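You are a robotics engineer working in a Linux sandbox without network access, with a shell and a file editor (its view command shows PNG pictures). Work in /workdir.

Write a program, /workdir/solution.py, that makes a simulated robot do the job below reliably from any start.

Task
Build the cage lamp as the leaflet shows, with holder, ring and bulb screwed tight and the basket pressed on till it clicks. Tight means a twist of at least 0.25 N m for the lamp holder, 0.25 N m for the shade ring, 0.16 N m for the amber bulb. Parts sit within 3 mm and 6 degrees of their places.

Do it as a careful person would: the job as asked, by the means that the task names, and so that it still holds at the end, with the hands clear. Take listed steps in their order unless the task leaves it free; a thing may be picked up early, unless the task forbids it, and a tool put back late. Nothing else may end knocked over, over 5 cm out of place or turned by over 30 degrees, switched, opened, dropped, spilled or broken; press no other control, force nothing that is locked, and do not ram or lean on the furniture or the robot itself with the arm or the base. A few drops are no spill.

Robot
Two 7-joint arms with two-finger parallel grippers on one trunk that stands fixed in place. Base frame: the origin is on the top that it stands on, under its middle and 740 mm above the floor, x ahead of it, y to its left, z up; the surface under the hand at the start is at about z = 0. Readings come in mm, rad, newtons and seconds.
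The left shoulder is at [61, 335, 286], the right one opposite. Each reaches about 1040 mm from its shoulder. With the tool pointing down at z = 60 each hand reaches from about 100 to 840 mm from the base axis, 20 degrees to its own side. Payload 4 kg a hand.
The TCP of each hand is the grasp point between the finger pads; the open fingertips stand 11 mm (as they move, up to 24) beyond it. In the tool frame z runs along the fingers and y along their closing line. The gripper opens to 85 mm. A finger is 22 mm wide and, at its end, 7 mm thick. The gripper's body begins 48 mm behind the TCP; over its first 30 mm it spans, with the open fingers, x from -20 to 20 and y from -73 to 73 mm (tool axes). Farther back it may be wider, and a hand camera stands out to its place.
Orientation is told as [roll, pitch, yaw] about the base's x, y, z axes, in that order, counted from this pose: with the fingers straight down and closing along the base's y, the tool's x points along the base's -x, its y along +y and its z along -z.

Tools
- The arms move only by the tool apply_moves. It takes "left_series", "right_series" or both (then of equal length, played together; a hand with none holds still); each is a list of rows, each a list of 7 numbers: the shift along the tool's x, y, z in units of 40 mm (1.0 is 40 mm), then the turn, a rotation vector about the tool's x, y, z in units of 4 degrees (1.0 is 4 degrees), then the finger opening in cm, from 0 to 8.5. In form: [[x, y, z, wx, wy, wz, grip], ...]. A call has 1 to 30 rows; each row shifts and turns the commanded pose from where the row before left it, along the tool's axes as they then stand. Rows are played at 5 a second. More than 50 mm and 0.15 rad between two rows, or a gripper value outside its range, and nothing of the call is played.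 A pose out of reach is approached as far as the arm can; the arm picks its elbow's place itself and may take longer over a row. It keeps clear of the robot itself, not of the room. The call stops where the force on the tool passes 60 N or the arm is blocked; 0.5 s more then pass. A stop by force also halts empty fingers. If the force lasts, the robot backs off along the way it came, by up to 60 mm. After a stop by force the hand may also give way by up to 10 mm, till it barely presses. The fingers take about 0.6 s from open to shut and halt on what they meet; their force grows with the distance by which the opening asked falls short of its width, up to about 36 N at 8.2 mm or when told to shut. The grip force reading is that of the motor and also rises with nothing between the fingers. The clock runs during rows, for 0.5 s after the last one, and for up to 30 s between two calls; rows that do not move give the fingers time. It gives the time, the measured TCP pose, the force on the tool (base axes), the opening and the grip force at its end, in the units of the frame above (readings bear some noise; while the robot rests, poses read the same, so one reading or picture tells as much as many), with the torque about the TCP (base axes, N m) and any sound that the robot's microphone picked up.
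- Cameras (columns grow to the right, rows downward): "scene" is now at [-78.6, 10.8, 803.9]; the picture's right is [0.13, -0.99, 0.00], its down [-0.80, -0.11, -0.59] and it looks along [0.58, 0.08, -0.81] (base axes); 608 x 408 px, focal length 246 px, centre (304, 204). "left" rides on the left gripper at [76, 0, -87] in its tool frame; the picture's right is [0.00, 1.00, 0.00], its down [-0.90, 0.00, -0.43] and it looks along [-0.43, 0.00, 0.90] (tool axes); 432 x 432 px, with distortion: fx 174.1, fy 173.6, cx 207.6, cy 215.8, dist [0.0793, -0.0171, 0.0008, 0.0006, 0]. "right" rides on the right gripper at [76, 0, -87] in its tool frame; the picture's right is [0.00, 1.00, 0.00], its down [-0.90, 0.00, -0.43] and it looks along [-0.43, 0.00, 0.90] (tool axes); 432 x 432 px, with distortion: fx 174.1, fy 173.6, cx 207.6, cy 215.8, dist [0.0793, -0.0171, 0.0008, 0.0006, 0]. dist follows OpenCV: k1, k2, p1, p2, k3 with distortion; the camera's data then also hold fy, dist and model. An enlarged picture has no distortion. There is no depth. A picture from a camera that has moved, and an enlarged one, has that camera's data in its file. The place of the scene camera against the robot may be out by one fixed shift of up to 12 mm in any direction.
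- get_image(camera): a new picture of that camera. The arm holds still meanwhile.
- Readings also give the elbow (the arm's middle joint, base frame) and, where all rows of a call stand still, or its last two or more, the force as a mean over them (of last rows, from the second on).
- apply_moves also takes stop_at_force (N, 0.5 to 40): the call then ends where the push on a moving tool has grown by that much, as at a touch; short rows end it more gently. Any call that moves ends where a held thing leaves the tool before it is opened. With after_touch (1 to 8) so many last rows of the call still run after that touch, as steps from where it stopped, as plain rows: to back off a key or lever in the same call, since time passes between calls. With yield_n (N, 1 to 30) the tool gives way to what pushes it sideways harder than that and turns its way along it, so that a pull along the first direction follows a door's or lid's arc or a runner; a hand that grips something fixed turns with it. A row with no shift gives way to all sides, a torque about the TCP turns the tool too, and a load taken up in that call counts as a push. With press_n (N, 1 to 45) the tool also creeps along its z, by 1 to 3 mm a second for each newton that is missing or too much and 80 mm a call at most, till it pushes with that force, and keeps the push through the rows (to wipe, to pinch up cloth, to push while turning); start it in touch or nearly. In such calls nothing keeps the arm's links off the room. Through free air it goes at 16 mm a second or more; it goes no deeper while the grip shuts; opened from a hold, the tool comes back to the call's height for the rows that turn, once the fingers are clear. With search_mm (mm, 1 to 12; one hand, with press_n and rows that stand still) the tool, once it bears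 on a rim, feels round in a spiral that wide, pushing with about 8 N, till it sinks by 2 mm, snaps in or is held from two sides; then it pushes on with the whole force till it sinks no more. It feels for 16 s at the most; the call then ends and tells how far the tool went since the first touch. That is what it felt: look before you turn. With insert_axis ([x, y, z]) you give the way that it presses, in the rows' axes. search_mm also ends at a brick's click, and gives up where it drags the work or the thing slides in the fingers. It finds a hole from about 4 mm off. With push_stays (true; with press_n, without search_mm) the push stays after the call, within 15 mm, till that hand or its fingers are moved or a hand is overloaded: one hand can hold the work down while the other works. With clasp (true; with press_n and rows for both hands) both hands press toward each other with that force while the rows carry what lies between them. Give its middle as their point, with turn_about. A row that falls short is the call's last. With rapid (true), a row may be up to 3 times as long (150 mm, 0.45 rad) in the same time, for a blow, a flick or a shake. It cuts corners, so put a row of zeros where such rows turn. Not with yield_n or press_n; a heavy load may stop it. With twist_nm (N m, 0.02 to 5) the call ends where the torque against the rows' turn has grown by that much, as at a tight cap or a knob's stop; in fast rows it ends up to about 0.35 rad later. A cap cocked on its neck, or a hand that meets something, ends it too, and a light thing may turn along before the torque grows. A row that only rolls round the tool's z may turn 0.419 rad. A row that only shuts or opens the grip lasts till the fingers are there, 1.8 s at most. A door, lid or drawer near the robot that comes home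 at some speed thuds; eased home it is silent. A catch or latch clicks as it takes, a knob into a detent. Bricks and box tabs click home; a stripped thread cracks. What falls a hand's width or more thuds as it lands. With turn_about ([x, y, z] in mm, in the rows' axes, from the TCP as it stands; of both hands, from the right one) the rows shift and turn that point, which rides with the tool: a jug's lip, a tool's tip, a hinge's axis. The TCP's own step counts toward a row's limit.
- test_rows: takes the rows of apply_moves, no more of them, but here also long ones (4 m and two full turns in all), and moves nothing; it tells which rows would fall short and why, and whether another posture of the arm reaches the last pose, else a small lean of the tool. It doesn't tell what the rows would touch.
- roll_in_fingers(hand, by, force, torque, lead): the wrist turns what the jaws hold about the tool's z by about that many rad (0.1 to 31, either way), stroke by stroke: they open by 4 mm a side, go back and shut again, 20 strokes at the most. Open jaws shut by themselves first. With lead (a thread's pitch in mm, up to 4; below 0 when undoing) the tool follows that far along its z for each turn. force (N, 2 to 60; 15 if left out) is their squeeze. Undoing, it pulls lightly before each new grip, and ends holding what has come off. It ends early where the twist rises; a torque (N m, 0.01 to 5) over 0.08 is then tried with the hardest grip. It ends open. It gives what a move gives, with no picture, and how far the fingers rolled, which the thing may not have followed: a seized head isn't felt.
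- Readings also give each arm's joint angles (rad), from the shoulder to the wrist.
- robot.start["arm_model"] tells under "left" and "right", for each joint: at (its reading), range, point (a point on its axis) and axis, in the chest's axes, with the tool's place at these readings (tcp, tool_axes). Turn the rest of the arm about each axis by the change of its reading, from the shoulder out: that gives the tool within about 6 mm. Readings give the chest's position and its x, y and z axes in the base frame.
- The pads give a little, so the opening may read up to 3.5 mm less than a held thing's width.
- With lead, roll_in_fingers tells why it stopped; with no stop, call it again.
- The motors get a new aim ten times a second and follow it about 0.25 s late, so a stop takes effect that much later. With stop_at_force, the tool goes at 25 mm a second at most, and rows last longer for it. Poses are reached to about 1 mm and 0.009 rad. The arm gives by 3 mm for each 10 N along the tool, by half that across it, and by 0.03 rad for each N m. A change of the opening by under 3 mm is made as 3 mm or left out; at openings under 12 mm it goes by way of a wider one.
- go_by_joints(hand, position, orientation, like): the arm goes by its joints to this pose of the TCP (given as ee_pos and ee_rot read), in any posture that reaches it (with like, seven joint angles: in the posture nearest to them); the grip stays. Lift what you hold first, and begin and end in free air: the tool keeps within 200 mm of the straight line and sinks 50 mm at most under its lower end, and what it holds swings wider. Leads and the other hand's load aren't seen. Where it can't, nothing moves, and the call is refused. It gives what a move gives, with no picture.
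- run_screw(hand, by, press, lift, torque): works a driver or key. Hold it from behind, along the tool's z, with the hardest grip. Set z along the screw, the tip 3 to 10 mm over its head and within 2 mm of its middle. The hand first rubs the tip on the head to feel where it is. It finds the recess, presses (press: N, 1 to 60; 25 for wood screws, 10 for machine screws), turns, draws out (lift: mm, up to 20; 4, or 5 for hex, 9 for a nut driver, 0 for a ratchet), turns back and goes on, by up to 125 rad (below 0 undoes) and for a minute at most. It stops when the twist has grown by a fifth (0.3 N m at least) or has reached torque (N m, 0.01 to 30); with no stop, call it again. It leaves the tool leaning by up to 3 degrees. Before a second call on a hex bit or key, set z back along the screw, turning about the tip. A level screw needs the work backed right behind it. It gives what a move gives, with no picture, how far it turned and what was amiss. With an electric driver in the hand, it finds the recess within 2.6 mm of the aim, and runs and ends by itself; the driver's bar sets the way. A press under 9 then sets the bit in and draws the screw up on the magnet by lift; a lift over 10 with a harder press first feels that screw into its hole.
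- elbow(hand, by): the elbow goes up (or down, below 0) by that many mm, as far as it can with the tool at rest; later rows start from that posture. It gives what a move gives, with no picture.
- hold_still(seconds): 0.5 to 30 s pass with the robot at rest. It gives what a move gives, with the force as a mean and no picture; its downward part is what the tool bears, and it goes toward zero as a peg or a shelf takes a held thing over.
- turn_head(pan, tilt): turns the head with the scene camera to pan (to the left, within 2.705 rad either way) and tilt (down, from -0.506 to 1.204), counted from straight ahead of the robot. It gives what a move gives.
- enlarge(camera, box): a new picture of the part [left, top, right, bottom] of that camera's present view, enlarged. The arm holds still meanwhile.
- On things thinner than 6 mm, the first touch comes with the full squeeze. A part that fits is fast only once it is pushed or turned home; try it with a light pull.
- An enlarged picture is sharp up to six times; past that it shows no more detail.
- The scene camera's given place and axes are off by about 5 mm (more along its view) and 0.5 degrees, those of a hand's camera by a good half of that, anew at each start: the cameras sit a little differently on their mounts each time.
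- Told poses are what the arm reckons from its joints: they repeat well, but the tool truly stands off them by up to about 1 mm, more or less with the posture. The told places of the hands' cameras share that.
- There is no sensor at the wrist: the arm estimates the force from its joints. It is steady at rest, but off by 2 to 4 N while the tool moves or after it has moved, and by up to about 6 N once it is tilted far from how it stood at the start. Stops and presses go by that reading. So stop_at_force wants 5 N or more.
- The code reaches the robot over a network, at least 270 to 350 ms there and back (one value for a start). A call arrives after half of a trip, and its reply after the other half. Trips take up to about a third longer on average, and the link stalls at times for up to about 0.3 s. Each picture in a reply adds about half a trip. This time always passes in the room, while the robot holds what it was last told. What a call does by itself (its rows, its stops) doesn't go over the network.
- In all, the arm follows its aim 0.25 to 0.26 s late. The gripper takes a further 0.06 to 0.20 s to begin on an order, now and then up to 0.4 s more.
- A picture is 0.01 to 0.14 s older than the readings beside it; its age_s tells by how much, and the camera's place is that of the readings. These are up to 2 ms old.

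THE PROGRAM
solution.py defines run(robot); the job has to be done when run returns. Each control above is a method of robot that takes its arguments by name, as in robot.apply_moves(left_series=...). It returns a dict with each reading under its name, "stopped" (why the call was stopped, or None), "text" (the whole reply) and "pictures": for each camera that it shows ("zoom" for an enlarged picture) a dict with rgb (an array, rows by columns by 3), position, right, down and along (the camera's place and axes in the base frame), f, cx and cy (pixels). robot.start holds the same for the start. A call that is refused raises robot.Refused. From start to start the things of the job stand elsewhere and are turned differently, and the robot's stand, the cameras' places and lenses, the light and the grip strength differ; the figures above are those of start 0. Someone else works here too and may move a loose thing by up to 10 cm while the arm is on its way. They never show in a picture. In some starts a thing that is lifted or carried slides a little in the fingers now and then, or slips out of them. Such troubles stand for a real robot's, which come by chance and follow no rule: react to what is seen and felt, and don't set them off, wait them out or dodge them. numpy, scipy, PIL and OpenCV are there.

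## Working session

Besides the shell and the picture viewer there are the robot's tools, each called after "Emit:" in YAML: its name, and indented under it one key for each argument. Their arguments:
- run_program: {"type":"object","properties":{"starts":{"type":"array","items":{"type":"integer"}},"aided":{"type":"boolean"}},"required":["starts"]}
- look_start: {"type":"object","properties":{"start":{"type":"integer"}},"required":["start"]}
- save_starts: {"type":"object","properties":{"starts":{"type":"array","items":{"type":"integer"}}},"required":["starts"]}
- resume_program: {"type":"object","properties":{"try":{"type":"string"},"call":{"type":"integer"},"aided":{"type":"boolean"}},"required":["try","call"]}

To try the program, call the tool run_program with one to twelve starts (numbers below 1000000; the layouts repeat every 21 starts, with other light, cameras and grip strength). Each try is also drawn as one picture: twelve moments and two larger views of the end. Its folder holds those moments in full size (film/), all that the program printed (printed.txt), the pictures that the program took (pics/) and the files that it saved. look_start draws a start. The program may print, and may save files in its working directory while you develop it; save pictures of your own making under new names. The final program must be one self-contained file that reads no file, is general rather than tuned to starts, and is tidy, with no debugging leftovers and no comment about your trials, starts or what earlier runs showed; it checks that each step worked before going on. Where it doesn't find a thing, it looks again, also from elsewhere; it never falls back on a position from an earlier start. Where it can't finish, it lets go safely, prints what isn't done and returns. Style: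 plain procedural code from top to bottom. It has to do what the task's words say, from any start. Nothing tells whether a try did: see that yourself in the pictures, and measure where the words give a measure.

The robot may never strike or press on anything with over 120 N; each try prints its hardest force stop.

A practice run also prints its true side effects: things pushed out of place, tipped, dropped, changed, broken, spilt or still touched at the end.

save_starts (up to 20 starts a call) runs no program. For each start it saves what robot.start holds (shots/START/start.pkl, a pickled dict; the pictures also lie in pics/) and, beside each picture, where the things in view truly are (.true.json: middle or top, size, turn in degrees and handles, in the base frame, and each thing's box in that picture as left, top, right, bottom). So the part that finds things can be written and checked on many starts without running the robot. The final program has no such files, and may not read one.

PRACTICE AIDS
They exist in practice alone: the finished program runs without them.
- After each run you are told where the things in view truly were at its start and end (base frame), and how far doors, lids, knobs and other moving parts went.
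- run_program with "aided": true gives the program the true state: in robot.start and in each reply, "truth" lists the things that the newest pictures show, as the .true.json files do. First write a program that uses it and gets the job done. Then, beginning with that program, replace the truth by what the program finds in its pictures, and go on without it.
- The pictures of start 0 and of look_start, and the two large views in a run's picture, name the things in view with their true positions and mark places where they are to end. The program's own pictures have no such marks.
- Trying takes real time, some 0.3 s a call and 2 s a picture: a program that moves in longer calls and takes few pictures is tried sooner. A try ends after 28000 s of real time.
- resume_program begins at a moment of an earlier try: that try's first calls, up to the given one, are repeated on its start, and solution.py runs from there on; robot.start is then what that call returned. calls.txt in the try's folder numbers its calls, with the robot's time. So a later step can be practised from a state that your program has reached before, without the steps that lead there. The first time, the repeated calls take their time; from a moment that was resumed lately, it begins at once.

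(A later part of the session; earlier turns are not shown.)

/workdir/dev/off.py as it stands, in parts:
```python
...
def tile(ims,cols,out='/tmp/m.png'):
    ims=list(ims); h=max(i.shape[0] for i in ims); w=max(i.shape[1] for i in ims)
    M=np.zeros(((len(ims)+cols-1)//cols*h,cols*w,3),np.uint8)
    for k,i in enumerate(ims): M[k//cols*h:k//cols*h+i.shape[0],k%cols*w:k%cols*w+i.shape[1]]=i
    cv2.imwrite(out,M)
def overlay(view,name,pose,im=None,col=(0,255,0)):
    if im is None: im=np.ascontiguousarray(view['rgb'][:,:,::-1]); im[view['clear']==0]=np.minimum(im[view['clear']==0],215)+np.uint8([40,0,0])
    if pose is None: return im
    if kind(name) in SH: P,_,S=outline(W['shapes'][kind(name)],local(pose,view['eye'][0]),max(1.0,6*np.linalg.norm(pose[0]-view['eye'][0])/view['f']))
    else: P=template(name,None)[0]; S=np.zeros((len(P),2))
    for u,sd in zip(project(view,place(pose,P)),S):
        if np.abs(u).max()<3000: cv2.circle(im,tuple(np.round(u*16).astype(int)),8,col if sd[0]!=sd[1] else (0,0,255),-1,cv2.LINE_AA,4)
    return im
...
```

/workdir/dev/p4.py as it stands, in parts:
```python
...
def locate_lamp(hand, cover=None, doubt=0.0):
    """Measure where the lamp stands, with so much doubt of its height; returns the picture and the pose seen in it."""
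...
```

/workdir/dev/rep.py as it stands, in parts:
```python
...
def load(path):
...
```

```bash
cd /workdir; sed -n '/> screw left ring/,/> mount bulb/p' runs/017_start0/log.txt | cut -c1-200; sed -n '/> put_on left call 320/,$p' runs/017_start0/log.txt | cut -c1-220 | head -130
```

```text
> screw left ring call 250
  251 t472 go_by l  [527.0, 90.8, 212.5] [0.2, -0.2, 91.7] F [-1.3, -0.8, -1.6] Mz -0.09 w 74.3 0.0 [0.35, 0.6, -0.2, 1.35, 0.12, 1.21, 0.97]  
= locate_lamp left R048_locate_lamp o[526.6, 90.9, 0.0] m[526.6, 90.9, 87.5] t0.0 h-69 TRUE lamp [526.0, 90.0, 45.0] y-65.0 t0
  253 t474 apply l 3 [526.6, 90.7, 172.0] [0.1, -0.2, 91.8] F [-0.9, -0.4, -3.0] Mz 0.04 w 74.3 0.2   
  254 t476 apply l 6 [526.5, 91.0, 142.3] [0.2, -0.2, 91.8] F [-0.1, -0.5, -3.3] Mz -0.04 w 74.3 0.1   
  255 t478 apply l 1 [526.4, 91.1, 142.2] [0.1, -0.2, 91.8] F [-0.2, -0.5, -3.4] Mz -0.04 w 64.4 0.0   
  256 t482 apply l 10 [526.2, 90.6, 142.3] [-0.1, 0.0, -46.4] F [-2.2, -0.5, -2.4] Mz -0.09 w 64.4 0.1   
  257 t484 apply l 1 [525.6, 89.9, 142.5] [-0.3, 0.2, -46.8] F [-2.1, -1.4, -1.4] Mz -0.13 w 53.6 35.3   
  258 t485 apply l 1 [525.6, 89.9, 142.5] [-0.3, 0.2, -46.8] F [-3.5, -0.9, 4.2] Mz -0.13 w 53.6 35.7   
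  259 t486 apply l 22 [525.6, 89.9, 142.3] [-0.3, 0.1, -63.3] F [-0.6, -1.2, -0.6] Mz 0.04 w 53.6 35.4  stopped in row 3 (left hand): the torque grew by the amount asked; the {'stopped in row 3 (left 
> tighten left ring call 259
  260 t488 apply l 4 [525.9, 89.6, 140.9] [-0.3, -0.2, -63.4] F [-5.9, -0.7, 15.3] Mz -0.04 w 53.1 35.4   
  261 t489 apply l 3 [526.0, 88.8, 138.3] [-0.3, -0.3, -66.0] F [-4.4, -0.6, 10.3] Mz 0.02 w 52.4 31.4   
  262 t490 apply l 3 [526.0, 88.8, 138.3] [-0.3, -0.2, -69.0] F [-2.5, -0.4, 8.1] Mz -0.02 w 52.4 31.0   
  263 t492 apply l 3 [525.9, 88.8, 138.3] [-0.3, -0.3, -71.7] F [-3.3, -1.3, 9.8] Mz 0.05 w 52.4 31.0   
  264 t493 apply l 3 [525.9, 88.8, 138.2] [-0.3, -0.3, -74.5] F [-5.1, -2.2, 8.3] Mz 0.08 w 52.4 31.0   
  265 t495 apply l 1 [525.9, 88.8, 138.2] [-0.3, -0.3, -74.5] F [-1.8, -1.1, -2.5] Mz 0.05 w 64.4 0.0   
  266 t496 apply l 1 [526.5, 91.3, 142.8] [-0.2, 0.1, -74.5] F [-0.5, -0.4, -2.0] Mz -0.02 w 64.4 0.0   
  267 t498 apply l 4 [526.1, 90.0, 142.1] [0.0, -0.1, -2.2] F [-0.8, 1.3, -2.8] Mz -0.04 w 64.4 0.1   
  268 t500 apply l 1 [526.4, 89.7, 142.5] [-0.2, -0.1, -2.5] F [0.9, -3.5, -2.9] Mz 0.03 w 54.1 36.2   
  269 t500 apply l 1 [526.4, 89.7, 142.5] [-0.3, -0.1, -2.5] F [-0.6, -3.3, 2.5] Mz 0.02 w 54.1 35.8   
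  270 t506 apply l 26 [525.7, 90.0, 140.6] [0.0, 0.0, 81.5] F [-5.5, -2.2, 6.3] Mz -0.09 w 54.1 35.7   
  271 t508 apply l 1 [525.7, 90.0, 140.5] [-0.1, 0.0, 81.5] F [-2.3, -1.1, -1.1] Mz -0.14 w 63.9 0.0   
  272 t509 apply l 1 [526.7, 90.3, 141.7] [-0.1, 0.0, 81.5] F [-0.6, -1.1, -1.6] Mz -0.13 w 63.9 0.0   
  273 t514 apply l 12 [526.4, 90.8, 141.6] [-0.1, -0.2, -16.3] F [-2.5, -0.5, -1.3] Mz 0.0 w 63.9 0.0   
  274 t516 apply l 1 [526.1, 89.5, 142.2] [-0.3, -0.1, -16.5] F [-2.6, -2.5, -2.2] Mz -0.04 w 53.1 36.1   
  275 t517 apply l 1 [526.1, 89.5, 142.1] [-0.4, -0.2, -16.6] F [-3.5, -4.0, 2.7] Mz -0.03 w 53.1 36.0   
  276 t526 apply l 25 [525.6, 89.4, 139.8] [0.0, 0.0, 81.7] F [-6.1, -2.9, 6.0] Mz 0.03 w 52.4 33.3   
  277 t528 apply l 1 [525.5, 89.4, 139.7] [0.0, -0.1, 81.7] F [-1.9, -1.8, -2.5] Mz 0.0 w 64.4 0.1   
  278 t529 apply l 1 [527.0, 90.5, 140.7] [0.0, 0.0, 81.8] F [-3.1, -1.2, -2.1] Mz -0.07 w 64.4 0.1   
  279 t534 apply l 12 [526.5, 90.6, 140.3] [-0.1, 0.0, -15.1] F [-0.8, -0.3, -1.6] Mz -0.08 w 64.4 0.0   
  280 t536 apply l 1 [525.8, 89.1, 140.7] [-0.3, 0.0, -15.5] F [-2.1, -4.0, -0.7] Mz 0.02 w 53.1 35.8   
  281 t537 apply l 1 [525.8, 89.1, 140.6] [-0.3, 0.1, -15.5] F [-3.7, -3.5, 4.8] Mz 0.02 w 53.1 35.7   
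  282 t543 apply l 25 [525.4, 88.6, 138.6] [0.0, 0.3, 81.6] F [-5.6, -3.1, 2.0] Mz 0.11 w 52.4 32.8   
  283 t545 apply l 1 [525.4, 88.7, 138.7] [-0.1, 0.3, 81.7] F [-2.5, -1.3, -2.9] Mz 0.08 w 64.4 0.1   
  284 t546 apply l 1 [526.8, 90.8, 140.2] [0.0, -0.1, 81.7] F [-2.3, -0.5, -2.5] Mz -0.01 w 64.4 0.0   
  285 t551 apply l 12 [526.6, 90.5, 140.1] [0.2, -0.1, -13.4] F [0.4, -2.2, -1.7] Mz -0.15 w 64.4 0.1   
  286 t553 apply l 1 [526.2, 89.2, 140.4] [0.1, -0.2, -13.8] F [-0.8, -4.7, -1.5] Mz -0.15 w 53.1 36.1   
  287 t554 apply l 1 [526.2, 89.2, 140.4] [0.0, -0.3, -13.8] F [-2.3, -4.3, 3.9] Mz -0.16 w 53.1 35.6   
  288 t556 apply l 25 [526.1, 89.0, 140.2] [0.0, -0.2, -41.8] F [-0.5, -0.3, -1.4] Mz -0.03 w 53.1 35.9  stopped in row 4 (left hand): the torque grew by the amount asked; the {'stopped in row 4 (left
> tighten left ring call 288
  289 t558 apply l 4 [526.6, 88.6, 137.2] [0.0, -0.4, -41.9] F [-5.0, -1.0, 10.6] Mz 0.01 w 52.4 32.5   
  290 t559 apply l 3 [526.6, 88.5, 137.2] [0.0, -0.3, -44.8] F [-2.9, -0.3, 9.7] Mz -0.05 w 52.4 32.6   
  291 t560 apply l 3 [526.5, 88.5, 137.2] [0.0, -0.3, -47.4] F [-3.2, -1.0, 11.9] Mz 0.04 w 52.4 32.4   
  292 t562 apply l 3 [526.5, 88.4, 137.1] [0.0, -0.2, -50.6] F [-2.7, -0.2, 10.5] Mz 0.03 w 52.4 32.2   
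  293 t563 apply l 3 [526.5, 88.4, 137.1] [-0.1, -0.2, -53.1] F [-4.6, -1.1, 10.9] Mz 0.0 w 52.4 32.4   
  294 t565 apply l 1 [526.4, 88.4, 137.0] [0.0, -0.2, -53.1] F [-1.1, 0.9, -1.9] Mz -0.03 w 64.4 0.0   
  295 t566 apply l 1 [526.8, 91.3, 142.0] [0.0, 0.2, -53.0] F [-0.7, -0.7, -3.5] Mz -0.04 w 64.4 0.1   
  296 t568 apply l 3 [526.5, 91.3, 141.9] [0.4, 0.1, 6.8] F [-1.5, 0.3, -2.3] Mz -0.04 w 64.4 0.0   
  297 t570 apply l 1 [526.4, 89.1, 142.9] [0.0, 0.1, 6.3] F [-1.5, -3.7, -1.5] Mz 0.0 w 52.4 35.4   
  298 t570 apply l 1 [526.4, 89.1, 142.9] [0.0, 0.1, 6.3] F [-2.9, -3.4, 4.1] Mz -0.05 w 52.4 35.8   
  299 t576 apply l 27 [525.1, 90.0, 140.7] [0.3, -0.5, 141.3] F [-0.2, -0.2, -0.7] Mz -0.46 w 52.4 35.4  stopped in row 23 (left hand): the torque grew by the amount asked; th {'stopped in row 23 (lef
> tighten left ring call 299
  300 t577 apply l 4 [525.1, 90.0, 140.6] [0.2, -0.3, 141.6] F [-4.7, 2.4, 15.1] Mz -0.15 w 52.4 35.6   
  301 t579 apply l 3 [525.4, 90.0, 139.6] [0.2, -0.1, 139.6] F [-4.3, 1.5, 11.8] Mz 0.37 w 52.4 35.9   
  302 t580 apply l 3 [525.5, 90.0, 139.3] [0.2, 0.0, 137.0] F [-4.3, 1.0, 12.6] Mz 0.54 w 52.4 35.9   
  303 t582 apply l 1 [525.5, 90.0, 139.3] [0.2, 0.0, 136.9] F [-0.9, 0.1, -1.3] Mz -0.03 w 64.4 0.1   
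  304 t583 apply l 1 [526.5, 90.7, 142.8] [-0.3, 0.1, 137.3] F [0.5, -0.8, -1.2] Mz -0.06 w 64.4 0.1   
  305 t585 apply l 7 [525.8, 90.4, 233.3] [-0.3, 0.2, 137.3] F [-0.2, -0.7, -2.0] Mz -0.2 w 64.4 0.1   
= locate_lamp left  o[526.7, 90.7, 0.0] m[526.7, 90.7, 87.5] t0.0 h-69 TRUE lamp [526.0, 90.0, 45.0] y-61.0 t0
= see_on_lamp left ring 114.3 R049_see_on_lamp 0.63 o[526.3, 89.5, 117.2] m[526.3, 89.6, 123.7] t0.3 h-69 TRUE ring [526.0, 90.0, 121.0] y93.0 t0 TRUE lamp [526.0, 90.0, 45.0] y-61.0 t0
> mount bulb call 307
> put_on left call 320
  321 t614 go_by l  [600.1, 317.8, 312.0] [-0.3, 15.0, 175.3] F [-1.7, 1.0, -2.3] Mz -0.12 w 43.9 35.4 [-0.03, 0.38, -0.06, 1.41, 0.01, 1.1, 0.05]  
  322 t620 go_by l  [529.0, 100.8, 311.2] [25.1, -73.9, -124.8] F [-1.6, -1.9, -1.5] Mz 0.09 w 43.9 36.0 [-0.35, 0.78, -0.38, 1.54, -1.02, 1.42, -0.78]  
  323 t621 go_by l  [528.8, 100.3, 251.4] [0.2, -75.5, -99.1] F [-0.3, -4.4, -0.4] Mz -0.03 w 43.9 35.6 [-0.33, 0.88, -0.34, 1.58, -1.02, 1.37, -0.77]  
= see_in_hand left bulb R053_see_in_hand was [66.6, -0.1, 27.6] now [66.8, -0.2, 28.4] d0.9 world o[527.0, 89.6, 179.6] m[526.9, 90.4, 229.1] t0.9 h81 TRUE bulb [528.0, 90.0, 229.0] y-22.0 t0
= locate_lamp left R054_locate_lamp o[525.6, 90.1, 0.0] m[525.6, 90.1, 87.5] t0.0 h-69 TRUE lamp [526.0, 90.0, 45.0] y-61.0 t0
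  326 t624 apply l 1 [528.1, 99.7, 251.7] [-0.2, -74.6, -98.6] F [0.0, -2.7, -0.5] Mz -0.13 w 43.9 35.6   
  327 t625 apply l 5 [527.1, 99.1, 215.5] [-0.3, -74.7, -98.6] F [-1.7, -4.0, -2.8] Mz 0.22 w 43.9 35.3   
  328 t627 apply l 5 [527.0, 100.3, 200.9] [0.1, -74.8, -99.0] F [-0.9, -3.3, -2.2] Mz -0.01 w 43.9 36.2  stopped in row 5 (left hand): the force on the tool changed by as much {'stopped in row 5 (left hand)': "the force
  329 t630 apply l 11 [527.5, 99.8, 251.6] [-0.7, -74.5, -98.1] F [0.2, -3.7, -4.4] Mz -0.18 w 43.9 35.9   
= see_in_hand left bulb R055_see_in_hand was [66.8, -0.2, 28.4] now [66.7, -0.3, 29.2] d0.6 world o[525.4, 89.7, 179.6] m[525.5, 90.2, 229.1] t0.5 h81 TRUE bulb [526.0, 90.0, 229.0] y-22.0 t0
= locate_lamp left R056_locate_lamp o[524.1, 90.8, 0.0] m[524.1, 90.8, 87.5] t0.0 h-69 TRUE lamp [524.0, 91.0, 45.0] y-61.0 t0
  332 t632 apply l 1 [526.4, 99.6, 251.2] [-1.2, -74.0, -97.6] F [0.4, -2.9, -2.8] Mz -0.16 w 43.9 35.6   
  333 t634 apply l 5 [526.3, 99.9, 216.1] [-1.7, -73.6, -97.1] F [-0.9, -1.4, -1.7] Mz 0.06 w 43.9 35.6   
  334 t636 apply l 5 [526.0, 100.5, 200.8] [-0.6, -74.0, -98.3] F [-1.4, -0.7, 0.2] Mz -0.01 w 43.9 35.6  stopped in row 5 (left hand): the force on the tool changed by as much {'stopped in row 5 (left hand)': "the force
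  335 t651 apply l 2 [518.5, 109.5, 202.1] [3.0, -74.8, -98.4] F [9.2, -6.9, 7.6] Mz 0.14 w 43.9 35.7   {'the left tool went since the first touch': '[-7.2, 8.8, 1.0]'}
  336 t652 apply l 3 [519.9, 108.8, 201.3] [1.2, -74.7, -96.6] F [0.0, -4.2, -3.1] Mz 0.23 w 43.9 35.6  stopped in row 3 (left hand): the force on the tool changed by as much {'stopped in row 3 (left hand)': "the force o
  337 t656 apply l 11 [518.3, 109.6, 252.3] [2.1, -74.8, -97.5] F [0.4, -3.3, -9.3] Mz -0.27 w 43.9 35.7   
= see_in_hand left bulb R057_see_in_hand was [66.7, -0.3, 29.2] now None d0.0 world None TRUE bulb [518.0, 99.0, 230.0] y-18.0 t1
!! locate_lamp the lamp is not where it stood
= locate_lamp left R058_locate_lamp None TRUE lamp [519.0, 98.0, 96.0] y-53.0 t1
!! put_on the lamp is not where it stood
> get_clear call 341
  342 t661 apply l 10 [518.3, 110.0, 301.9] [2.1, -74.8, -97.5] F [-1.0, -3.8, -12.7] Mz -0.08 w 43.9 35.7   
> set_down left call 342
  343 t668 go_by l  [425.8, -177.6, 301.2] [-0.1, 16.1, 100.0] F [-0.4, -1.0, -13.2] Mz -0.2 w 43.9 35.3 [0.71, 0.62, -0.34, 1.08, 0.09, 1.21, 0.41]  
  344 t670 go_by l  [436.8, -186.7, 163.3] [-1.2, 17.9, 100.2] F [-0.3, -2.3, -3.2] Mz -0.04 w 0.0 28.7 [0.7, 0.74, -0.31, 1.34, 0.12, 0.8, 0.41] stopped (left hand): the held thing left the tool; the commanded pose  {'s
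!! set_down the bulb slipped out of the fingers
!! get_clear the bulb slipped out of the fingers
!! mount the bulb slipped out of the fingers
```

```bash
cd /workdir; sed -n '/> mount crown/,/> mount ring/p' runs/017_start4/log.txt | cut -c1-200 | head -90
```

```text
> mount crown call 219
> take crown call 219
> plan_take crown call 219
= plan_take crown  right [379.6, -227.5, 61.1] z[0.0, 0.0, -1.0] w23 lean0
  220 t433 apply r 1 [513.2, 30.6, 235.3] [-0.1, 0.0, -124.0] F [-0.6, -1.0, 0.0] Mz -0.09 w 22.6 0.1   
  221 t437 go_by r  [379.4, -227.6, 150.9] [0.1, 0.1, -119.9] F [0.6, 0.8, 0.2] Mz -0.01 w 22.9 0.1 [0.18, 0.3, -0.15, 2.09, 0.06, 0.75, 0.68]  
> measure crown call 223
= measure crown  1.27 o[462.7, -273.8, 10.4] m[462.6, -273.7, 31.9] t0.3 h131
= locate right crown R039_locate True o[462.7, -273.8, 10.4] m[462.6, -273.7, 31.9] t0.3 h131 TRUE crown [462.0, -274.0, 30.0] y71.0 t0
> plan_take crown call 223
= plan_take crown  right [379.5, -245.8, 66.6] z[0.0, -0.0, -1.0] w23 lean0
  224 t440 apply r 4 [379.3, -245.2, 156.7] [0.2, -0.1, -108.5] F [0.1, 1.7, -0.2] Mz 0.07 w 22.9 0.0   
  225 t442 apply r 3 [379.3, -245.1, 111.7] [0.1, -0.2, -108.6] F [-1.1, -1.3, 0.6] Mz 0.21 w 22.9 0.0   
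  226 t444 apply r 9 [379.3, -245.6, 66.4] [0.1, -0.2, -108.6] F [0.1, -1.2, 1.8] Mz 0.15 w 22.6 0.1   
= see_in_hand right crown R040_see_in_hand was [-0.1, 87.9, 56.2] now [0.3, 87.8, 56.0] d0.1 world o[462.7, -273.4, 10.5] m[462.6, -273.4, 32.0] t0.3 h71 TRUE crown [462.0, -274.0, 30.0] y71.0 t0
  228 t447 apply r 1 [379.6, -245.6, 66.7] [0.1, -0.1, -108.6] F [0.2, -1.7, 1.8] Mz 0.16 w 3.7 35.8   
  229 t449 apply r 8 [379.7, -245.5, 86.3] [0.0, -0.1, -108.6] F [0.2, -1.5, -2.1] Mz -0.12 w 3.7 35.9   
  230 t451 apply r 5 [379.7, -245.2, 127.2] [0.0, -0.1, -108.6] F [-0.4, -0.7, -1.4] Mz 0.09 w 3.7 35.9   
= see_in_hand right crown R041_see_in_hand was [0.3, 87.8, 56.0] now [0.9, 86.9, 56.9] d0.7 world o[462.3, -272.2, 70.3] m[462.5, -272.2, 91.7] t0.6 h71 TRUE crown [462.0, -273.0, 90.0] y72.0 t1
> put_on right call 231
  232 t454 go_by r  [379.4, -245.6, 221.6] [-0.1, -0.3, -111.9] F [0.7, -1.7, -1.0] Mz -0.07 w 3.7 36.1 [0.09, 0.17, -0.2, 1.98, 0.04, 1.0, 0.88]  
  233 t457 go_by r  [446.5, -24.9, 220.9] [0.5, -0.1, -50.1] F [-1.3, -1.1, -1.1] Mz 0.14 w 3.7 36.2 [0.49, 0.52, -0.27, 1.47, 0.15, 1.16, 1.48]  
= see_in_hand right crown R042_see_in_hand was [0.9, 86.9, 56.9] now [1.2, 86.5, 58.0] d0.5 world o[512.6, 31.7, 163.7] m[512.7, 31.9, 185.1] t0.5 h130 TRUE crown [513.0, 32.0, 183.0] y132.0 t1
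= locate_lamp right R043_locate_lamp o[512.6, 32.1, -0.0] m[512.6, 32.1, 80.1] t0.0 h130 TRUE lamp [512.0, 32.0, 45.0] y-50.0 t0
  236 t461 go_by r  [479.4, -49.3, 221.3] [0.9, 0.1, -23.4] F [-1.2, -0.9, -1.6] Mz 0.06 w 3.7 35.5 [0.43, 0.54, -0.25, 1.43, 0.13, 1.18, 2.04]  
= see_in_hand right crown R044_see_in_hand was [1.2, 86.5, 58.0] now [0.8, 86.7, 58.3] d0.1 world o[513.4, 31.4, 164.4] m[513.4, 31.5, 185.9] t0.2 h157 TRUE crown [513.0, 31.0, 184.0] y159.0 t0
= locate_lamp right R045_locate_lamp o[512.6, 32.0, -0.0] m[512.6, 32.0, 80.1] t0.0 h-143 TRUE lamp [512.0, 32.0, 45.0] y-50.0 t0
  239 t465 go_by r  [516.6, -55.9, 221.5] [1.0, -0.2, 1.9] F [-1.5, -0.9, -0.8] Mz -0.05 w 3.7 36.2 [0.42, 0.6, -0.2, 1.32, 0.1, 1.22, 2.56]  
= see_in_hand right crown R046_see_in_hand was [0.8, 86.7, 58.3] now [0.7, 86.7, 58.3] d0.1 world o[513.2, 31.7, 164.7] m[513.1, 31.7, 186.1] t0.4 h-178 TRUE crown [513.0, 32.0, 184.0] y-176.0 t0
= locate_lamp right R047_locate_lamp o[512.4, 32.0, -0.0] m[512.4, 32.0, 80.1] t0.0 h-118 TRUE lamp [512.0, 32.0, 45.0] y-50.0 t0
  242 t469 go_by r  [554.0, -45.4, 221.7] [0.9, 0.3, 27.7] F [-1.4, -1.2, -0.6] Mz -0.02 w 3.7 35.4 [0.4, 0.7, -0.23, 1.13, 0.13, 1.33, 3.02]  
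= see_in_hand right crown R048_see_in_hand was [0.7, 86.7, 58.3] now [0.7, 86.5, 58.4] d0.0 world o[512.5, 31.5, 164.7] m[512.5, 31.6, 186.1] t0.2 h-152 TRUE crown [512.0, 32.0, 185.0] y-150.0 t0
= locate_lamp right R049_locate_lamp o[512.4, 31.6, -0.0] m[512.4, 31.6, 80.1] t0.0 h-92 TRUE lamp [512.0, 32.0, 45.0] y-50.0 t0
  245 t472 go_by r  [537.3, -52.0, 221.2] [1.1, 0.4, 16.1] F [-0.5, 0.1, -0.5] Mz 0.0 w 3.7 35.8 [0.41, 0.65, -0.19, 1.22, 0.1, 1.28, 2.83]  
!! put_on the crown would not go on
> get_clear call 245
  246 t475 apply r 10 [537.4, -52.5, 271.8] [1.2, 0.2, 16.1] F [-2.3, -0.4, -1.1] Mz -0.08 w 3.7 36.4   
> set_down right call 246
  247 t479 go_by r  [394.4, -284.9, 115.7] [0.9, 0.3, -59.8] F [0.9, 0.0, -1.3] Mz 0.03 w 3.7 35.9 [0.06, 0.36, -0.07, 2.15, 0.03, 0.62, 1.95]  
  248 t482 apply r 13 [394.8, -284.5, 67.0] [1.1, 0.1, -59.8] F [-1.3, -1.5, -0.6] Mz -0.08 w 3.7 35.6  stopped in row 12 (right hand): the force on the tool changed by as mu {'stopped in row 12 (righ
  249 t484 apply r 1 [394.6, -284.6, 67.1] [1.1, 0.1, -59.8] F [-1.3, -1.6, 0.6] Mz -0.07 w 22.9 0.1   
  250 t486 apply r 7 [392.5, -285.0, 157.1] [1.1, 0.1, -59.8] F [-0.6, -0.4, -1.3] Mz 0.05 w 22.9 0.1   
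> take crown call 250
> plan_take crown call 250
= plan_take crown  right [394.4, -283.8, 66.8] z[0.0, 0.0, -1.0] w23 lean0
  251 t487 go_by r  [394.5, -283.9, 157.0] [-0.1, -0.2, -59.8] F [-1.6, -0.5, -0.6] Mz -0.03 w 22.9 0.0 [0.05, 0.28, -0.1, 2.08, 0.04, 0.78, 1.92]  
> measure crown call 253
= measure crown  1.29 o[470.4, -239.5, 10.2] m[470.2, -239.5, 31.7] t0.3 h-177
= locate right crown R050_locate True o[470.4, -239.5, 10.2] m[470.2, -239.5, 31.7] t0.3 h-177 TRUE crown [470.0, -240.0, 30.0] y123.0 t0
> plan_take crown call 253
= plan_take crown  right [396.3, -286.4, 66.4] z[0.01, -0.0, -1.0] w23 lean0
  254 t490 apply r 1 [395.8, -286.0, 156.6] [0.3, -0.4, -57.3] F [-1.9, 0.3, -0.2] Mz 0.01 w 22.9 0.1   
  255 t491 apply r 3 [395.6, -286.6, 111.4] [0.1, -0.3, -57.5] F [-0.6, -1.3, 1.3] Mz 0.14 w 22.9 0.0   
  256 t494 apply r 9 [396.1, -286.3, 66.7] [0.1, -0.3, -57.5] F [0.4, -0.5, 0.7] Mz 0.2 w 22.9 0.1   
= see_in_hand right crown R051_see_in_hand was [-0.0, 87.7, 56.7] now [0.2, 87.5, 56.1] d0.0 world o[470.1, -239.4, 10.7] m[470.0, -239.3, 32.2] t0.3 h123 TRUE crown [470.0, -240.0, 30.0] y123.0 t0
  258 t496 apply r 1 [396.1, -286.3, 66.4] [0.1, -0.3, -57.5] F [0.7, -0.7, 0.5] Mz 0.15 w 3.7 36.3   
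  259 t499 apply r 8 [395.8, -286.0, 87.3] [0.0, -0.3, -57.5] F [-0.4, -1.1, -2.6] Mz 0.04 w 3.7 35.8   
  260 t500 apply r 5 [395.6, -286.8, 126.6] [0.0, -0.3, -57.5] F [-1.3, 0.4, -2.8] Mz -0.09 w 3.7 36.3   
= see_in_hand right crown R052_see_in_hand was [0.2, 87.5, 56.1] now [0.9, 87.1, 56.8] d0.7 world o[468.8, -239.5, 69.8] m[469.0, -239.3, 91.3] t0.6 h123 TRUE crown [469.0, -240.0, 89.0] y123.0 t1
> put_on right call 261
  262 t504 go_by r  [395.6, -286.6, 221.3] [-0.1, -0.5, -59.8] F [-0.3, -0.1, -2.4] Mz 0.11 w 3.7 36.3 [0.0, 0.18, -0.15, 1.96, 0.04, 1.0, 1.92]  
  263 t506 go_by r  [451.9, -31.9, 220.6] [0.6, -0.4, -44.0] F [-0.5, -1.3, -0.6] Mz 0.04 w 3.7 35.9 [0.49, 0.51, -0.25, 1.48, 0.14, 1.16, 1.61]  
= see_in_hand right crown R053_see_in_hand was [0.9, 87.1, 56.8] now [0.5, 86.7, 56.6] d0.3 world o[512.5, 31.0, 164.9] m[512.4, 31.1, 186.4] t0.4 h136 TRUE crown [512.0, 31.0, 184.0] y137.0 t0
= locate_lamp right R054_locate_lamp o[512.5, 32.2, -0.0] m[512.5, 32.2, 80.1] t0.0 h-44 TRUE lamp [512.0, 32.0, 45.0] y-50.0 t0
  266 t510 go_by r  [482.6, -50.3, 220.2] [0.7, -0.3, -20.2] F [-1.2, 0.8, -1.8] Mz -0.03 w 3.7 36.2 [0.43, 0.55, -0.25, 1.43, 0.14, 1.18, 2.1]  
= see_in_hand right crown R055_see_in_hand was [0.5, 86.7, 56.6] now [-0.1, 86.8, 56.7] d0.1 world o[513.1, 31.7, 164.6] m[513.1, 31.7, 186.0] t0.1 h160 TRUE crown [513.0, 31.0, 184.0] y160.0 t0
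= locate_lamp right R056_locate_lamp o[512.5, 32.2, -0.0] m[512.5, 32.2, 80.1] t0.0 h40 TRUE lamp [512.0, 32.0, 45.0] y-50.0 t0
  269 t513 go_by r  [464.6, -40.9, 220.9] [0.6, -0.2, -32.9] F [-0.1, -1.4, -0.4] Mz 0.07 w 3.7 36.0 [0.49, 0.52, -0.2, 1.46, 0.11, 1.16, 1.86]  
= see_in_hand right crown R057_see_in_hand was [-0.1, 86.8, 56.7] now [0.7, 86.5, 57.6] d0.3 world o[511.5, 32.5, 164.2] m[511.6, 32.6, 185.6] t0.5 h147 TRUE crown [511.0, 32.0, 184.0] y148.0 t1
= locate_lamp right R058_locate_lamp o[512.4, 32.1, -0.0] m[512.4, 32.1, 80.1] t0.0 h87 TRUE lamp [512.0, 32.0, 45.0] y-50.0 t0
  272 t517 go_by r  [449.1, -28.3, 221.7] [1.1, -0.3, -45.9] F [-1.5, -0.4, -0.9] Mz 0.01 w 3.7 36.1 [0.51, 0.51, -0.24, 1.48, 0.13, 1.14, 1.57]  
= see_in_hand right crown R059_see_in_hand was [0.7, 86.5, 57.6] now [0.2, 86.7, 57.5] d0.2 world o[512.2, 32.7, 165.9] m[512.2, 32.8, 187.3] t0.3 h134 TRUE crown [512.0, 32.0, 185.0] y135.0 t0
= locate_lamp right R060_locate_lamp o[512.5, 32.1, -0.0] m[512.5, 32.1, 80.1] t0.0 h-106 TRUE lamp [512.0, 32.0, 45.0] y-50.0 t0
  275 t520 go_by r  [436.8, -12.8, 220.6] [1.1, -0.2, -59.0] F [0.7, -1.2, 0.1] Mz 0.07 w 3.7 35.9 [0.52, 0.51, -0.28, 1.48, 0.16, 1.15, 1.28]  
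!! put_on the crown would not go on
> get_clear call 275
  276 t523 apply r 11 [436.9, -12.9, 271.7] [1.2, -0.2, -59.0] F [-0.2, -1.8, -3.0] Mz -0.08 w 3.7 36.3   
> set_down right call 276
  277 t526 go_by r  [394.3, -216.6, 115.4] [0.8, 0.1, -120.1] F [-0.8, -0.2, -1.1] Mz 0.22 w 3.7 35.7 [0.22, 0.4, -0.14, 2.1, 0.11, 0.64, 0.61]  
  278 t529 apply r 13 [393.7, -215.9, 66.5] [1.2, -0.1, -120.0] F [-0.7, -0.6, -0.3] Mz 0.08 w 3.7 36.1  stopped in row 12 (right hand): the force on the tool changed by as mu {'stopped in row 12 (rig
  279 t531 apply r 1 [393.7, -215.9, 66.4] [1.2, -0.1, -120.0] F [-0.7, -0.9, 1.1] Mz 0.1 w 22.9 0.1   
  280 t533 apply r 7 [393.0, -215.6, 156.6] [1.3, 0.0, -120.0] F [-1.6, -0.7, -0.4] Mz 0.03 w 22.9 0.0   
> take crown call 280
> plan_take crown call 280
= plan_take crown  right [394.0, -216.0, 67.2] z[0.0, -0.0, -1.0] w23 lean0
  281 t535 go_by r  [394.0, -215.6, 157.3] [0.2, -0.2, -119.9] F [-1.8, -0.9, 0.0] Mz 0.03 w 22.9 0.1 [0.2, 0.32, -0.17, 2.03, 0.08, 0.8, 0.64]  
> measure crown call 283
= measure crown  1.28 o[470.5, -259.3, 10.3] m[470.4, -259.2, 31.7] t0.3 h-180
= locate right crown R061_locate True o[470.5, -259.3, 10.3] m[470.4, -259.2, 31.7] t0.3 h-180 TRUE crown [469.0, -259.0, 30.0] y61.0 t0
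> plan_take crown call 283
```

```bash
cd /workdir; for s in 1 4 12; do echo "== $s"; sed -n '/> mount bulb/,/> put_on/p' runs/017_start$s/log.txt | cut -c1-210 | head -60; done
```

```text
== 1
> mount bulb call 478
> take bulb call 478
> plan_take bulb call 478
= plan_take bulb  left [612.2, 334.5, 43.0] z[-0.12, 0.33, -0.94] w65 lean60
  479 t840 apply l 1 [536.9, 15.7, 232.7] [-0.3, -0.2, -126.7] F [0.9, -0.5, 0.3] Mz -0.13 w 64.5 0.0   
  480 t841 go_by l  [536.5, 15.9, 293.1] [-0.4, -0.2, -130.8] F [2.3, -0.2, 0.7] Mz -0.11 w 64.5 0.1 [1.07, 0.92, 1.4, 0.99, -0.93, 1.81, -0.92]  
  481 t846 go_by l  [622.7, 305.3, 127.0] [-14.9, -14.2, 157.5] F [0.8, -0.9, 1.6] Mz 0.02 w 64.5 0.1 [0.23, 0.89, 0.06, 1.11, 0.27, 1.33, 0.14]  
> measure bulb call 483
= measure bulb  1.04 o[554.5, 368.9, 21.0] m[596.3, 343.9, 29.9] t79.6 h-31
= locate left bulb R049_locate True o[554.5, 368.9, 21.0] m[596.3, 343.9, 29.9] t79.6 h-31 TRUE bulb [596.0, 344.0, 29.0] y-165.0 t79
> plan_take bulb call 483
= plan_take bulb  left [614.7, 330.0, 43.6] z[-0.18, 0.37, -0.91] w65 lean60
  484 t852 apply l 2 [630.6, 297.3, 125.7] [-15.6, -18.4, 157.2] F [0.5, -0.3, 1.8] Mz 0.29 w 64.5 0.0   
  485 t853 apply l 3 [622.8, 313.2, 84.2] [-15.6, -18.5, 156.9] F [1.4, -0.6, 2.4] Mz 0.05 w 64.5 0.0   
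  486 t856 apply l 9 [614.8, 330.4, 43.3] [-15.6, -18.5, 156.9] F [0.7, -1.0, 2.7] Mz -0.02 w 64.5 0.1   
= see_in_hand left bulb R050_see_in_hand was [-59.8, 0.4, 45.1] now [-60.3, 0.2, 44.7] d0.3 world o[554.3, 369.1, 21.6] m[596.1, 344.1, 30.4] t79.8 h25 TRUE bulb [596.0, 344.0, 29.0] y-165.0 t79
  488 t858 apply l 1 [615.0, 329.9, 43.8] [-15.6, -18.4, 156.8] F [1.0, -1.0, 2.7] Mz -0.02 w 44.7 28.6   
  489 t861 apply l 8 [614.3, 329.9, 63.5] [-15.6, -18.4, 156.8] F [2.4, -0.8, -0.4] Mz -0.06 w 44.7 29.0   
  490 t863 apply l 5 [614.5, 330.0, 103.8] [-15.6, -18.4, 156.8] F [2.5, 1.1, -0.3] Mz 0.22 w 44.7 28.7   
= see_in_hand left bulb R051_see_in_hand was [-60.3, 0.2, 44.7] now [-60.7, -0.1, 45.3] d0.1 world o[553.7, 369.4, 81.6] m[595.6, 344.5, 90.3] t79.8 h25 TRUE bulb [595.0, 345.0, 89.0] y-164.0 t79
> put_on left call 491
== 4
> mount bulb call 453
> take bulb call 453
> plan_take bulb call 453
= plan_take bulb  left [634.8, 421.4, 34.7] z[0.2, -0.7, -0.68] w65 lean45
  454 t826 apply l 1 [511.9, 32.8, 233.1] [0.0, 0.0, -75.9] F [1.8, 0.4, -1.1] Mz -0.26 w 64.8 0.1   
  455 t828 go_by l  [512.3, 32.7, 293.6] [0.1, 0.1, -79.6] F [1.4, 0.1, 0.7] Mz 0.04 w 64.8 0.1 [1.16, 0.95, 1.6, 1.14, -1.0, 1.84, -1.69]  
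  456 t834 go_by l  [617.2, 484.7, 292.9] [-3.8, -46.6, -69.6] F [-1.3, -1.4, -1.8] Mz 0.04 w 64.8 0.0 [-0.7, 0.85, -0.15, 0.93, -0.65, 1.66, -1.27]  
  457 t836 go_by l  [617.2, 484.7, 96.3] [-20.8, -43.1, -45.4] F [-3.1, -0.9, -0.2] Mz 0.17 w 64.8 0.1 [-0.68, 1.06, -0.08, 1.14, -0.7, 1.36, -1.27]  
> measure bulb call 459
= measure bulb  0.73 o[664.7, 353.2, 31.6] m[644.1, 398.2, 31.6] t90.0 h-65
= locate left bulb R088_locate True o[664.7, 353.2, 31.6] m[644.1, 398.2, 31.6] t90.0 h-65 TRUE bulb [644.0, 397.0, 32.0] y32.0 t92
> plan_take bulb call 459
= plan_take bulb  left [634.6, 423.9, 39.2] z[0.13, -0.72, -0.68] w65 lean45
  460 t843 apply l 2 [623.1, 488.2, 100.5] [-20.6, -43.1, -50.9] F [-2.3, -0.8, -0.9] Mz 0.0 w 64.8 0.0   
  461 t844 apply l 3 [628.4, 456.0, 70.0] [-20.8, -43.1, -50.8] F [-1.0, -0.7, -3.5] Mz -0.11 w 64.8 0.1   
  462 t847 apply l 9 [634.7, 423.3, 38.8] [-20.8, -43.1, -50.8] F [-2.7, 0.7, -2.2] Mz -0.04 w 64.8 0.1   
= see_in_hand left bulb R089_see_in_hand was [-48.6, -0.0, 59.2] now None d0.0 world None TRUE bulb [644.0, 397.0, 32.0] y32.0 t92
!! take the fingers did not get around the bulb
> get_clear call 463
  464 t849 apply l 1 [634.8, 423.8, 39.3] [-20.7, -43.1, -50.8] F [-2.7, 0.7, -2.2] Mz -0.04 w 74.7 0.0   
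  465 t851 apply l 7 [622.7, 489.4, 100.6] [-20.7, -43.1, -50.8] F [-1.7, -0.9, -1.8] Mz 0.13 w 74.7 0.0   
> take bulb call 465
> plan_take bulb call 465
= plan_take bulb  left [634.6, 423.9, 39.2] z[0.13, -0.72, -0.68] w65 lean45
  466 t854 apply l 1 [622.7, 489.0, 100.5] [-20.7, -43.1, -50.8] F [-1.6, -0.9, -1.9] Mz 0.13 w 65.5 0.1   
  467 t864 go_by l  [623.0, 488.6, 100.5] [21.0, 43.3, 129.2] F [-1.0, 0.3, -1.1] Mz -0.12 w 65.5 0.0 [-0.67, 1.12, -0.1, 0.99, -0.64, 1.47, 1.86]  
> measure bulb call 469
= measure bulb  0.99 o[664.8, 352.5, 31.6] m[644.4, 397.6, 31.6] t90.0 h-66
= locate left bulb R090_locate True o[664.8, 352.5, 31.6] m[644.4, 397.6, 31.6] t90.0 h-66 TRUE bulb [644.0, 397.0, 32.0] y32.0 t92
> plan_take bulb call 469
= plan_take bulb  left [632.4, 424.2, 37.1] z[0.36, -0.79, -0.5] w65 lean30
  470 t873 go_by l  [599.6, 495.2, 82.1] [-0.3, 60.2, 114.0] F [-2.8, 0.2, -1.2] Mz 0.01 w 65.5 0.1 [-0.87, 1.14, -0.21, 1.26, -0.82, 1.3, 2.36]  
> measure bulb call 472
= measure bulb  0.92 o[665.0, 352.7, 31.6] m[644.4, 397.7, 31.6] t90.0 h-65
= locate left bulb R091_locate True o[665.0, 352.7, 31.6] m[644.4, 397.7, 31.6] t90.0 h-65 TRUE bulb [644.0, 397.0, 32.0] y32.0 t92
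> plan_take bulb call 472
= plan_take bulb  left [634.8, 423.4, 39.2] z[0.13, -0.72, -0.68] w65 lean45
  473 t881 go_by l  [623.4, 488.5, 100.4] [21.1, 43.0, 129.5] F [-2.2, -1.7, 0.0] Mz 0.15 w 65.5 0.1 [-0.66, 1.12, -0.06, 0.99, -0.67, 1.48, 1.87]  
> measure bulb call 475
= measure bulb  1.01 o[664.8, 352.9, 31.6] m[644.4, 398.0, 31.6] t90.0 h-66
= locate left bulb R092_locate True o[664.8, 352.9, 31.6] m[644.4, 398.0, 31.6] t90.0 h-66 TRUE bulb [644.0, 397.0, 32.0] y32.0 t92
> plan_take bulb call 475
= plan_take bulb  left [635.0, 423.7, 39.2] z[0.12, -0.72, -0.68] w65 lean45
  476 t887 apply l 1 [623.5, 488.3, 100.4] [21.1, 43.1, 129.0] F [-1.7, -1.5, 0.4] Mz 0.12 w 65.5 0.0   
  477 t889 apply l 3 [629.3, 455.5, 69.7] [21.1, 43.1, 129.0] F [-2.0, -1.0, -0.5] Mz 0.07 w 65.5 0.2   
  478 t892 apply l 10 [634.5, 423.1, 38.3] [21.2, 43.1, 129.1] F [-1.6, -0.3, -1.0] Mz 0.07 w 65.5 0.0   
= see_in_hand left bulb R093_see_in_hand was [49.2, -0.6, 59.0] now [50.6, -0.4, 56.7] d1.9 world o[665.0, 353.6, 34.1] m[644.3, 398.5, 32.6] t91.8 h31 TRUE bulb [644.0, 397.0, 32.0] y32.0 t92
  480 t894 apply l 1 [634.5, 423.6, 39.0] [21.1, 43.1, 129.0] F [-1.7, -0.4, -0.9] Mz 0.08 w 44.8 39.4   
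  481 t896 apply l 8 [635.5, 423.6, 59.0] [21.1, 43.1, 129.0] F [-2.0, -1.5, -2.0] Mz -0.1 w 44.8 39.8   
  482 t898 apply l 5 [634.9, 423.2, 99.2] [21.1, 43.1, 129.0] F [-0.7, -1.4, -3.2] Mz 0.0 w 44.8 39.2   
= see_in_hand left bulb R094_see_in_hand was [50.6, -0.4, 56.7] now [50.4, 0.2, 56.9] d0.0 world o[664.8, 353.4, 94.9] m[644.1, 398.3, 93.3] t91.8 h31 TRUE bulb [644.0, 396.0, 92.0] y29.0 t91
> put_on left call 483
== 12
> mount bulb call 400
> take bulb call 400
> plan_take bulb call 400
= plan_take bulb  left [921.8, 137.0, 34.7] z[0.63, -0.37, -0.68] w65 lean135
  401 t769 apply l 1 [300.0, 519.9, 389.8] [0.2, 0.1, 179.9] F [-1.4, -0.1, -0.4] Mz -0.18 w 65.4 0.1   
  402 t776 go_by r  [299.7, -520.1, 390.3] [0.1, -0.2, 179.9] F [0.1, 0.8, -0.6] Mz -0.06 w 65.0 0.2 [-0.5, -0.02, 0.16, 1.62, 0.01, 1.55, 0.66]  
  403 t781 go_by l  [864.9, 170.8, 95.5] [-20.8, 43.1, 120.5] F [1.5, 0.6, 0.8] Mz 0.12 w 65.4 0.1 [-0.1, 1.08, -0.37, 1.18, -0.41, 0.21, 1.31]  
> measure bulb call 405
= measure bulb  1.12 o[890.8, 187.8, 22.6] m[919.0, 147.1, 22.6] t90.0 h-55
= locate left bulb R053_locate True o[890.8, 187.8, 22.6] m[919.0, 147.1, 22.6] t90.0 h-55 TRUE bulb [918.0, 147.0, 22.0] y-144.0 t90
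> plan_take bulb call 405
= plan_take bulb  left [921.2, 138.8, 33.6] z[0.55, -0.48, -0.68] w65 lean135
  406 t787 apply l 3 [871.6, 182.3, 94.8] [-21.1, 43.0, 110.1] F [-0.2, -1.5, 1.4] Mz 0.3 w 65.4 0.1   
  407 t789 apply l 3 [896.3, 159.7, 64.2] [-21.1, 43.0, 110.1] F [1.9, -0.5, 1.2] Mz 0.11 w 65.4 0.0   
  408 t792 apply l 10 [921.1, 138.1, 33.5] [-21.0, 43.0, 110.1] F [0.3, -0.4, 1.0] Mz 0.28 w 65.4 0.0   
= see_in_hand left bulb R054_see_in_hand was [-49.2, -0.4, -33.0] now [-48.9, -0.3, -33.1] d0.1 world o[890.7, 187.6, 22.8] m[918.9, 147.0, 22.8] t90.1 h35 TRUE bulb [918.0, 147.0, 22.0] y-144.0 t90
  410 t795 apply l 1 [921.3, 138.9, 33.8] [-21.1, 43.0, 110.1] F [0.6, -0.3, 1.3] Mz 0.27 w 44.8 34.8   
  411 t797 apply l 8 [921.2, 138.8, 52.9] [-21.1, 43.0, 110.1] F [2.5, 0.2, 0.8] Mz 0.2 w 44.8 34.6   
  412 t799 apply l 5 [921.3, 138.6, 93.6] [-21.1, 43.0, 110.1] F [0.4, -0.2, -0.9] Mz -0.04 w 44.8 34.8   
= see_in_hand left bulb R055_see_in_hand was [-48.9, -0.3, -33.1] now [-48.9, -1.0, -33.0] d0.0 world o[891.4, 188.4, 83.1] m[919.8, 147.8, 83.1] t90.1 h35 TRUE bulb [919.0, 148.0, 82.0] y-143.0 t90
> put_on left call 413
```

```bash
cd /workdir; export OMP_NUM_THREADS=1 OPENBLAS_NUM_THREADS=1; cat > /tmp/a.py <<'E'
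exec(open('/workdir/dev/rep.py').read())
ims=[]
for f in ['017_start4/R002_locate_lamp','017_start4/R004_locate_lamp','017_start4/R043_locate_lamp','017_start4/R045_locate_lamp','017_start0/R040_locate_lamp','017_start0/R058_locate_lamp']:
    R=load('/workdir/runs/'+f+'.pkl')
    try: v,p=locate_lamp(*R['args'],**R['kw'])
    except Trouble: v,p=VIEWS[0],None
    ims.append(overlay(v,'lamp',p))
tile(ims,3)
E
python3 /tmp/a.py; grep -h "TRUE crown\|TRUE lamp" runs/017_start0/log.txt | grep -o "TRUE [a-z]* \[[^]]*\] y[-0-9.]*" | uniq | tail -22
```

```text
TRUE cup [526.0, 89.0, 90.0] y110.0
TRUE lamp [525.0, 89.0, 45.0] y-65.0
TRUE lamp [526.0, 89.0, 45.0] y-66.0
TRUE holder [526.0, 89.0, 115.0] y103.0
TRUE lamp [526.0, 89.0, 45.0] y-66.0
TRUE lamp [525.0, 90.0, 45.0] y-65.0
TRUE holder [525.0, 90.0, 111.0] y84.0
TRUE lamp [525.0, 90.0, 45.0] y-65.0
TRUE crown [461.0, -259.0, 30.0] y84.0
TRUE crown [462.0, -258.0, 90.0] y84.0
TRUE crown [526.0, 89.0, 184.0] y116.0
TRUE lamp [525.0, 90.0, 45.0] y-65.0
TRUE crown [526.0, 91.0, 133.0] y112.0
TRUE lamp [525.0, 90.0, 45.0] y-65.0
TRUE lamp [526.0, 90.0, 45.0] y-65.0
TRUE ring [526.0, 90.0, 129.0] y110.0
TRUE lamp [526.0, 90.0, 45.0] y-65.0
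TRUE lamp [526.0, 90.0, 45.0] y-61.0
TRUE ring [526.0, 90.0, 121.0] y93.0
TRUE lamp [526.0, 90.0, 45.0] y-61.0
TRUE lamp [524.0, 91.0, 45.0] y-61.0
TRUE lamp [519.0, 98.0, 96.0] y-53.0
```

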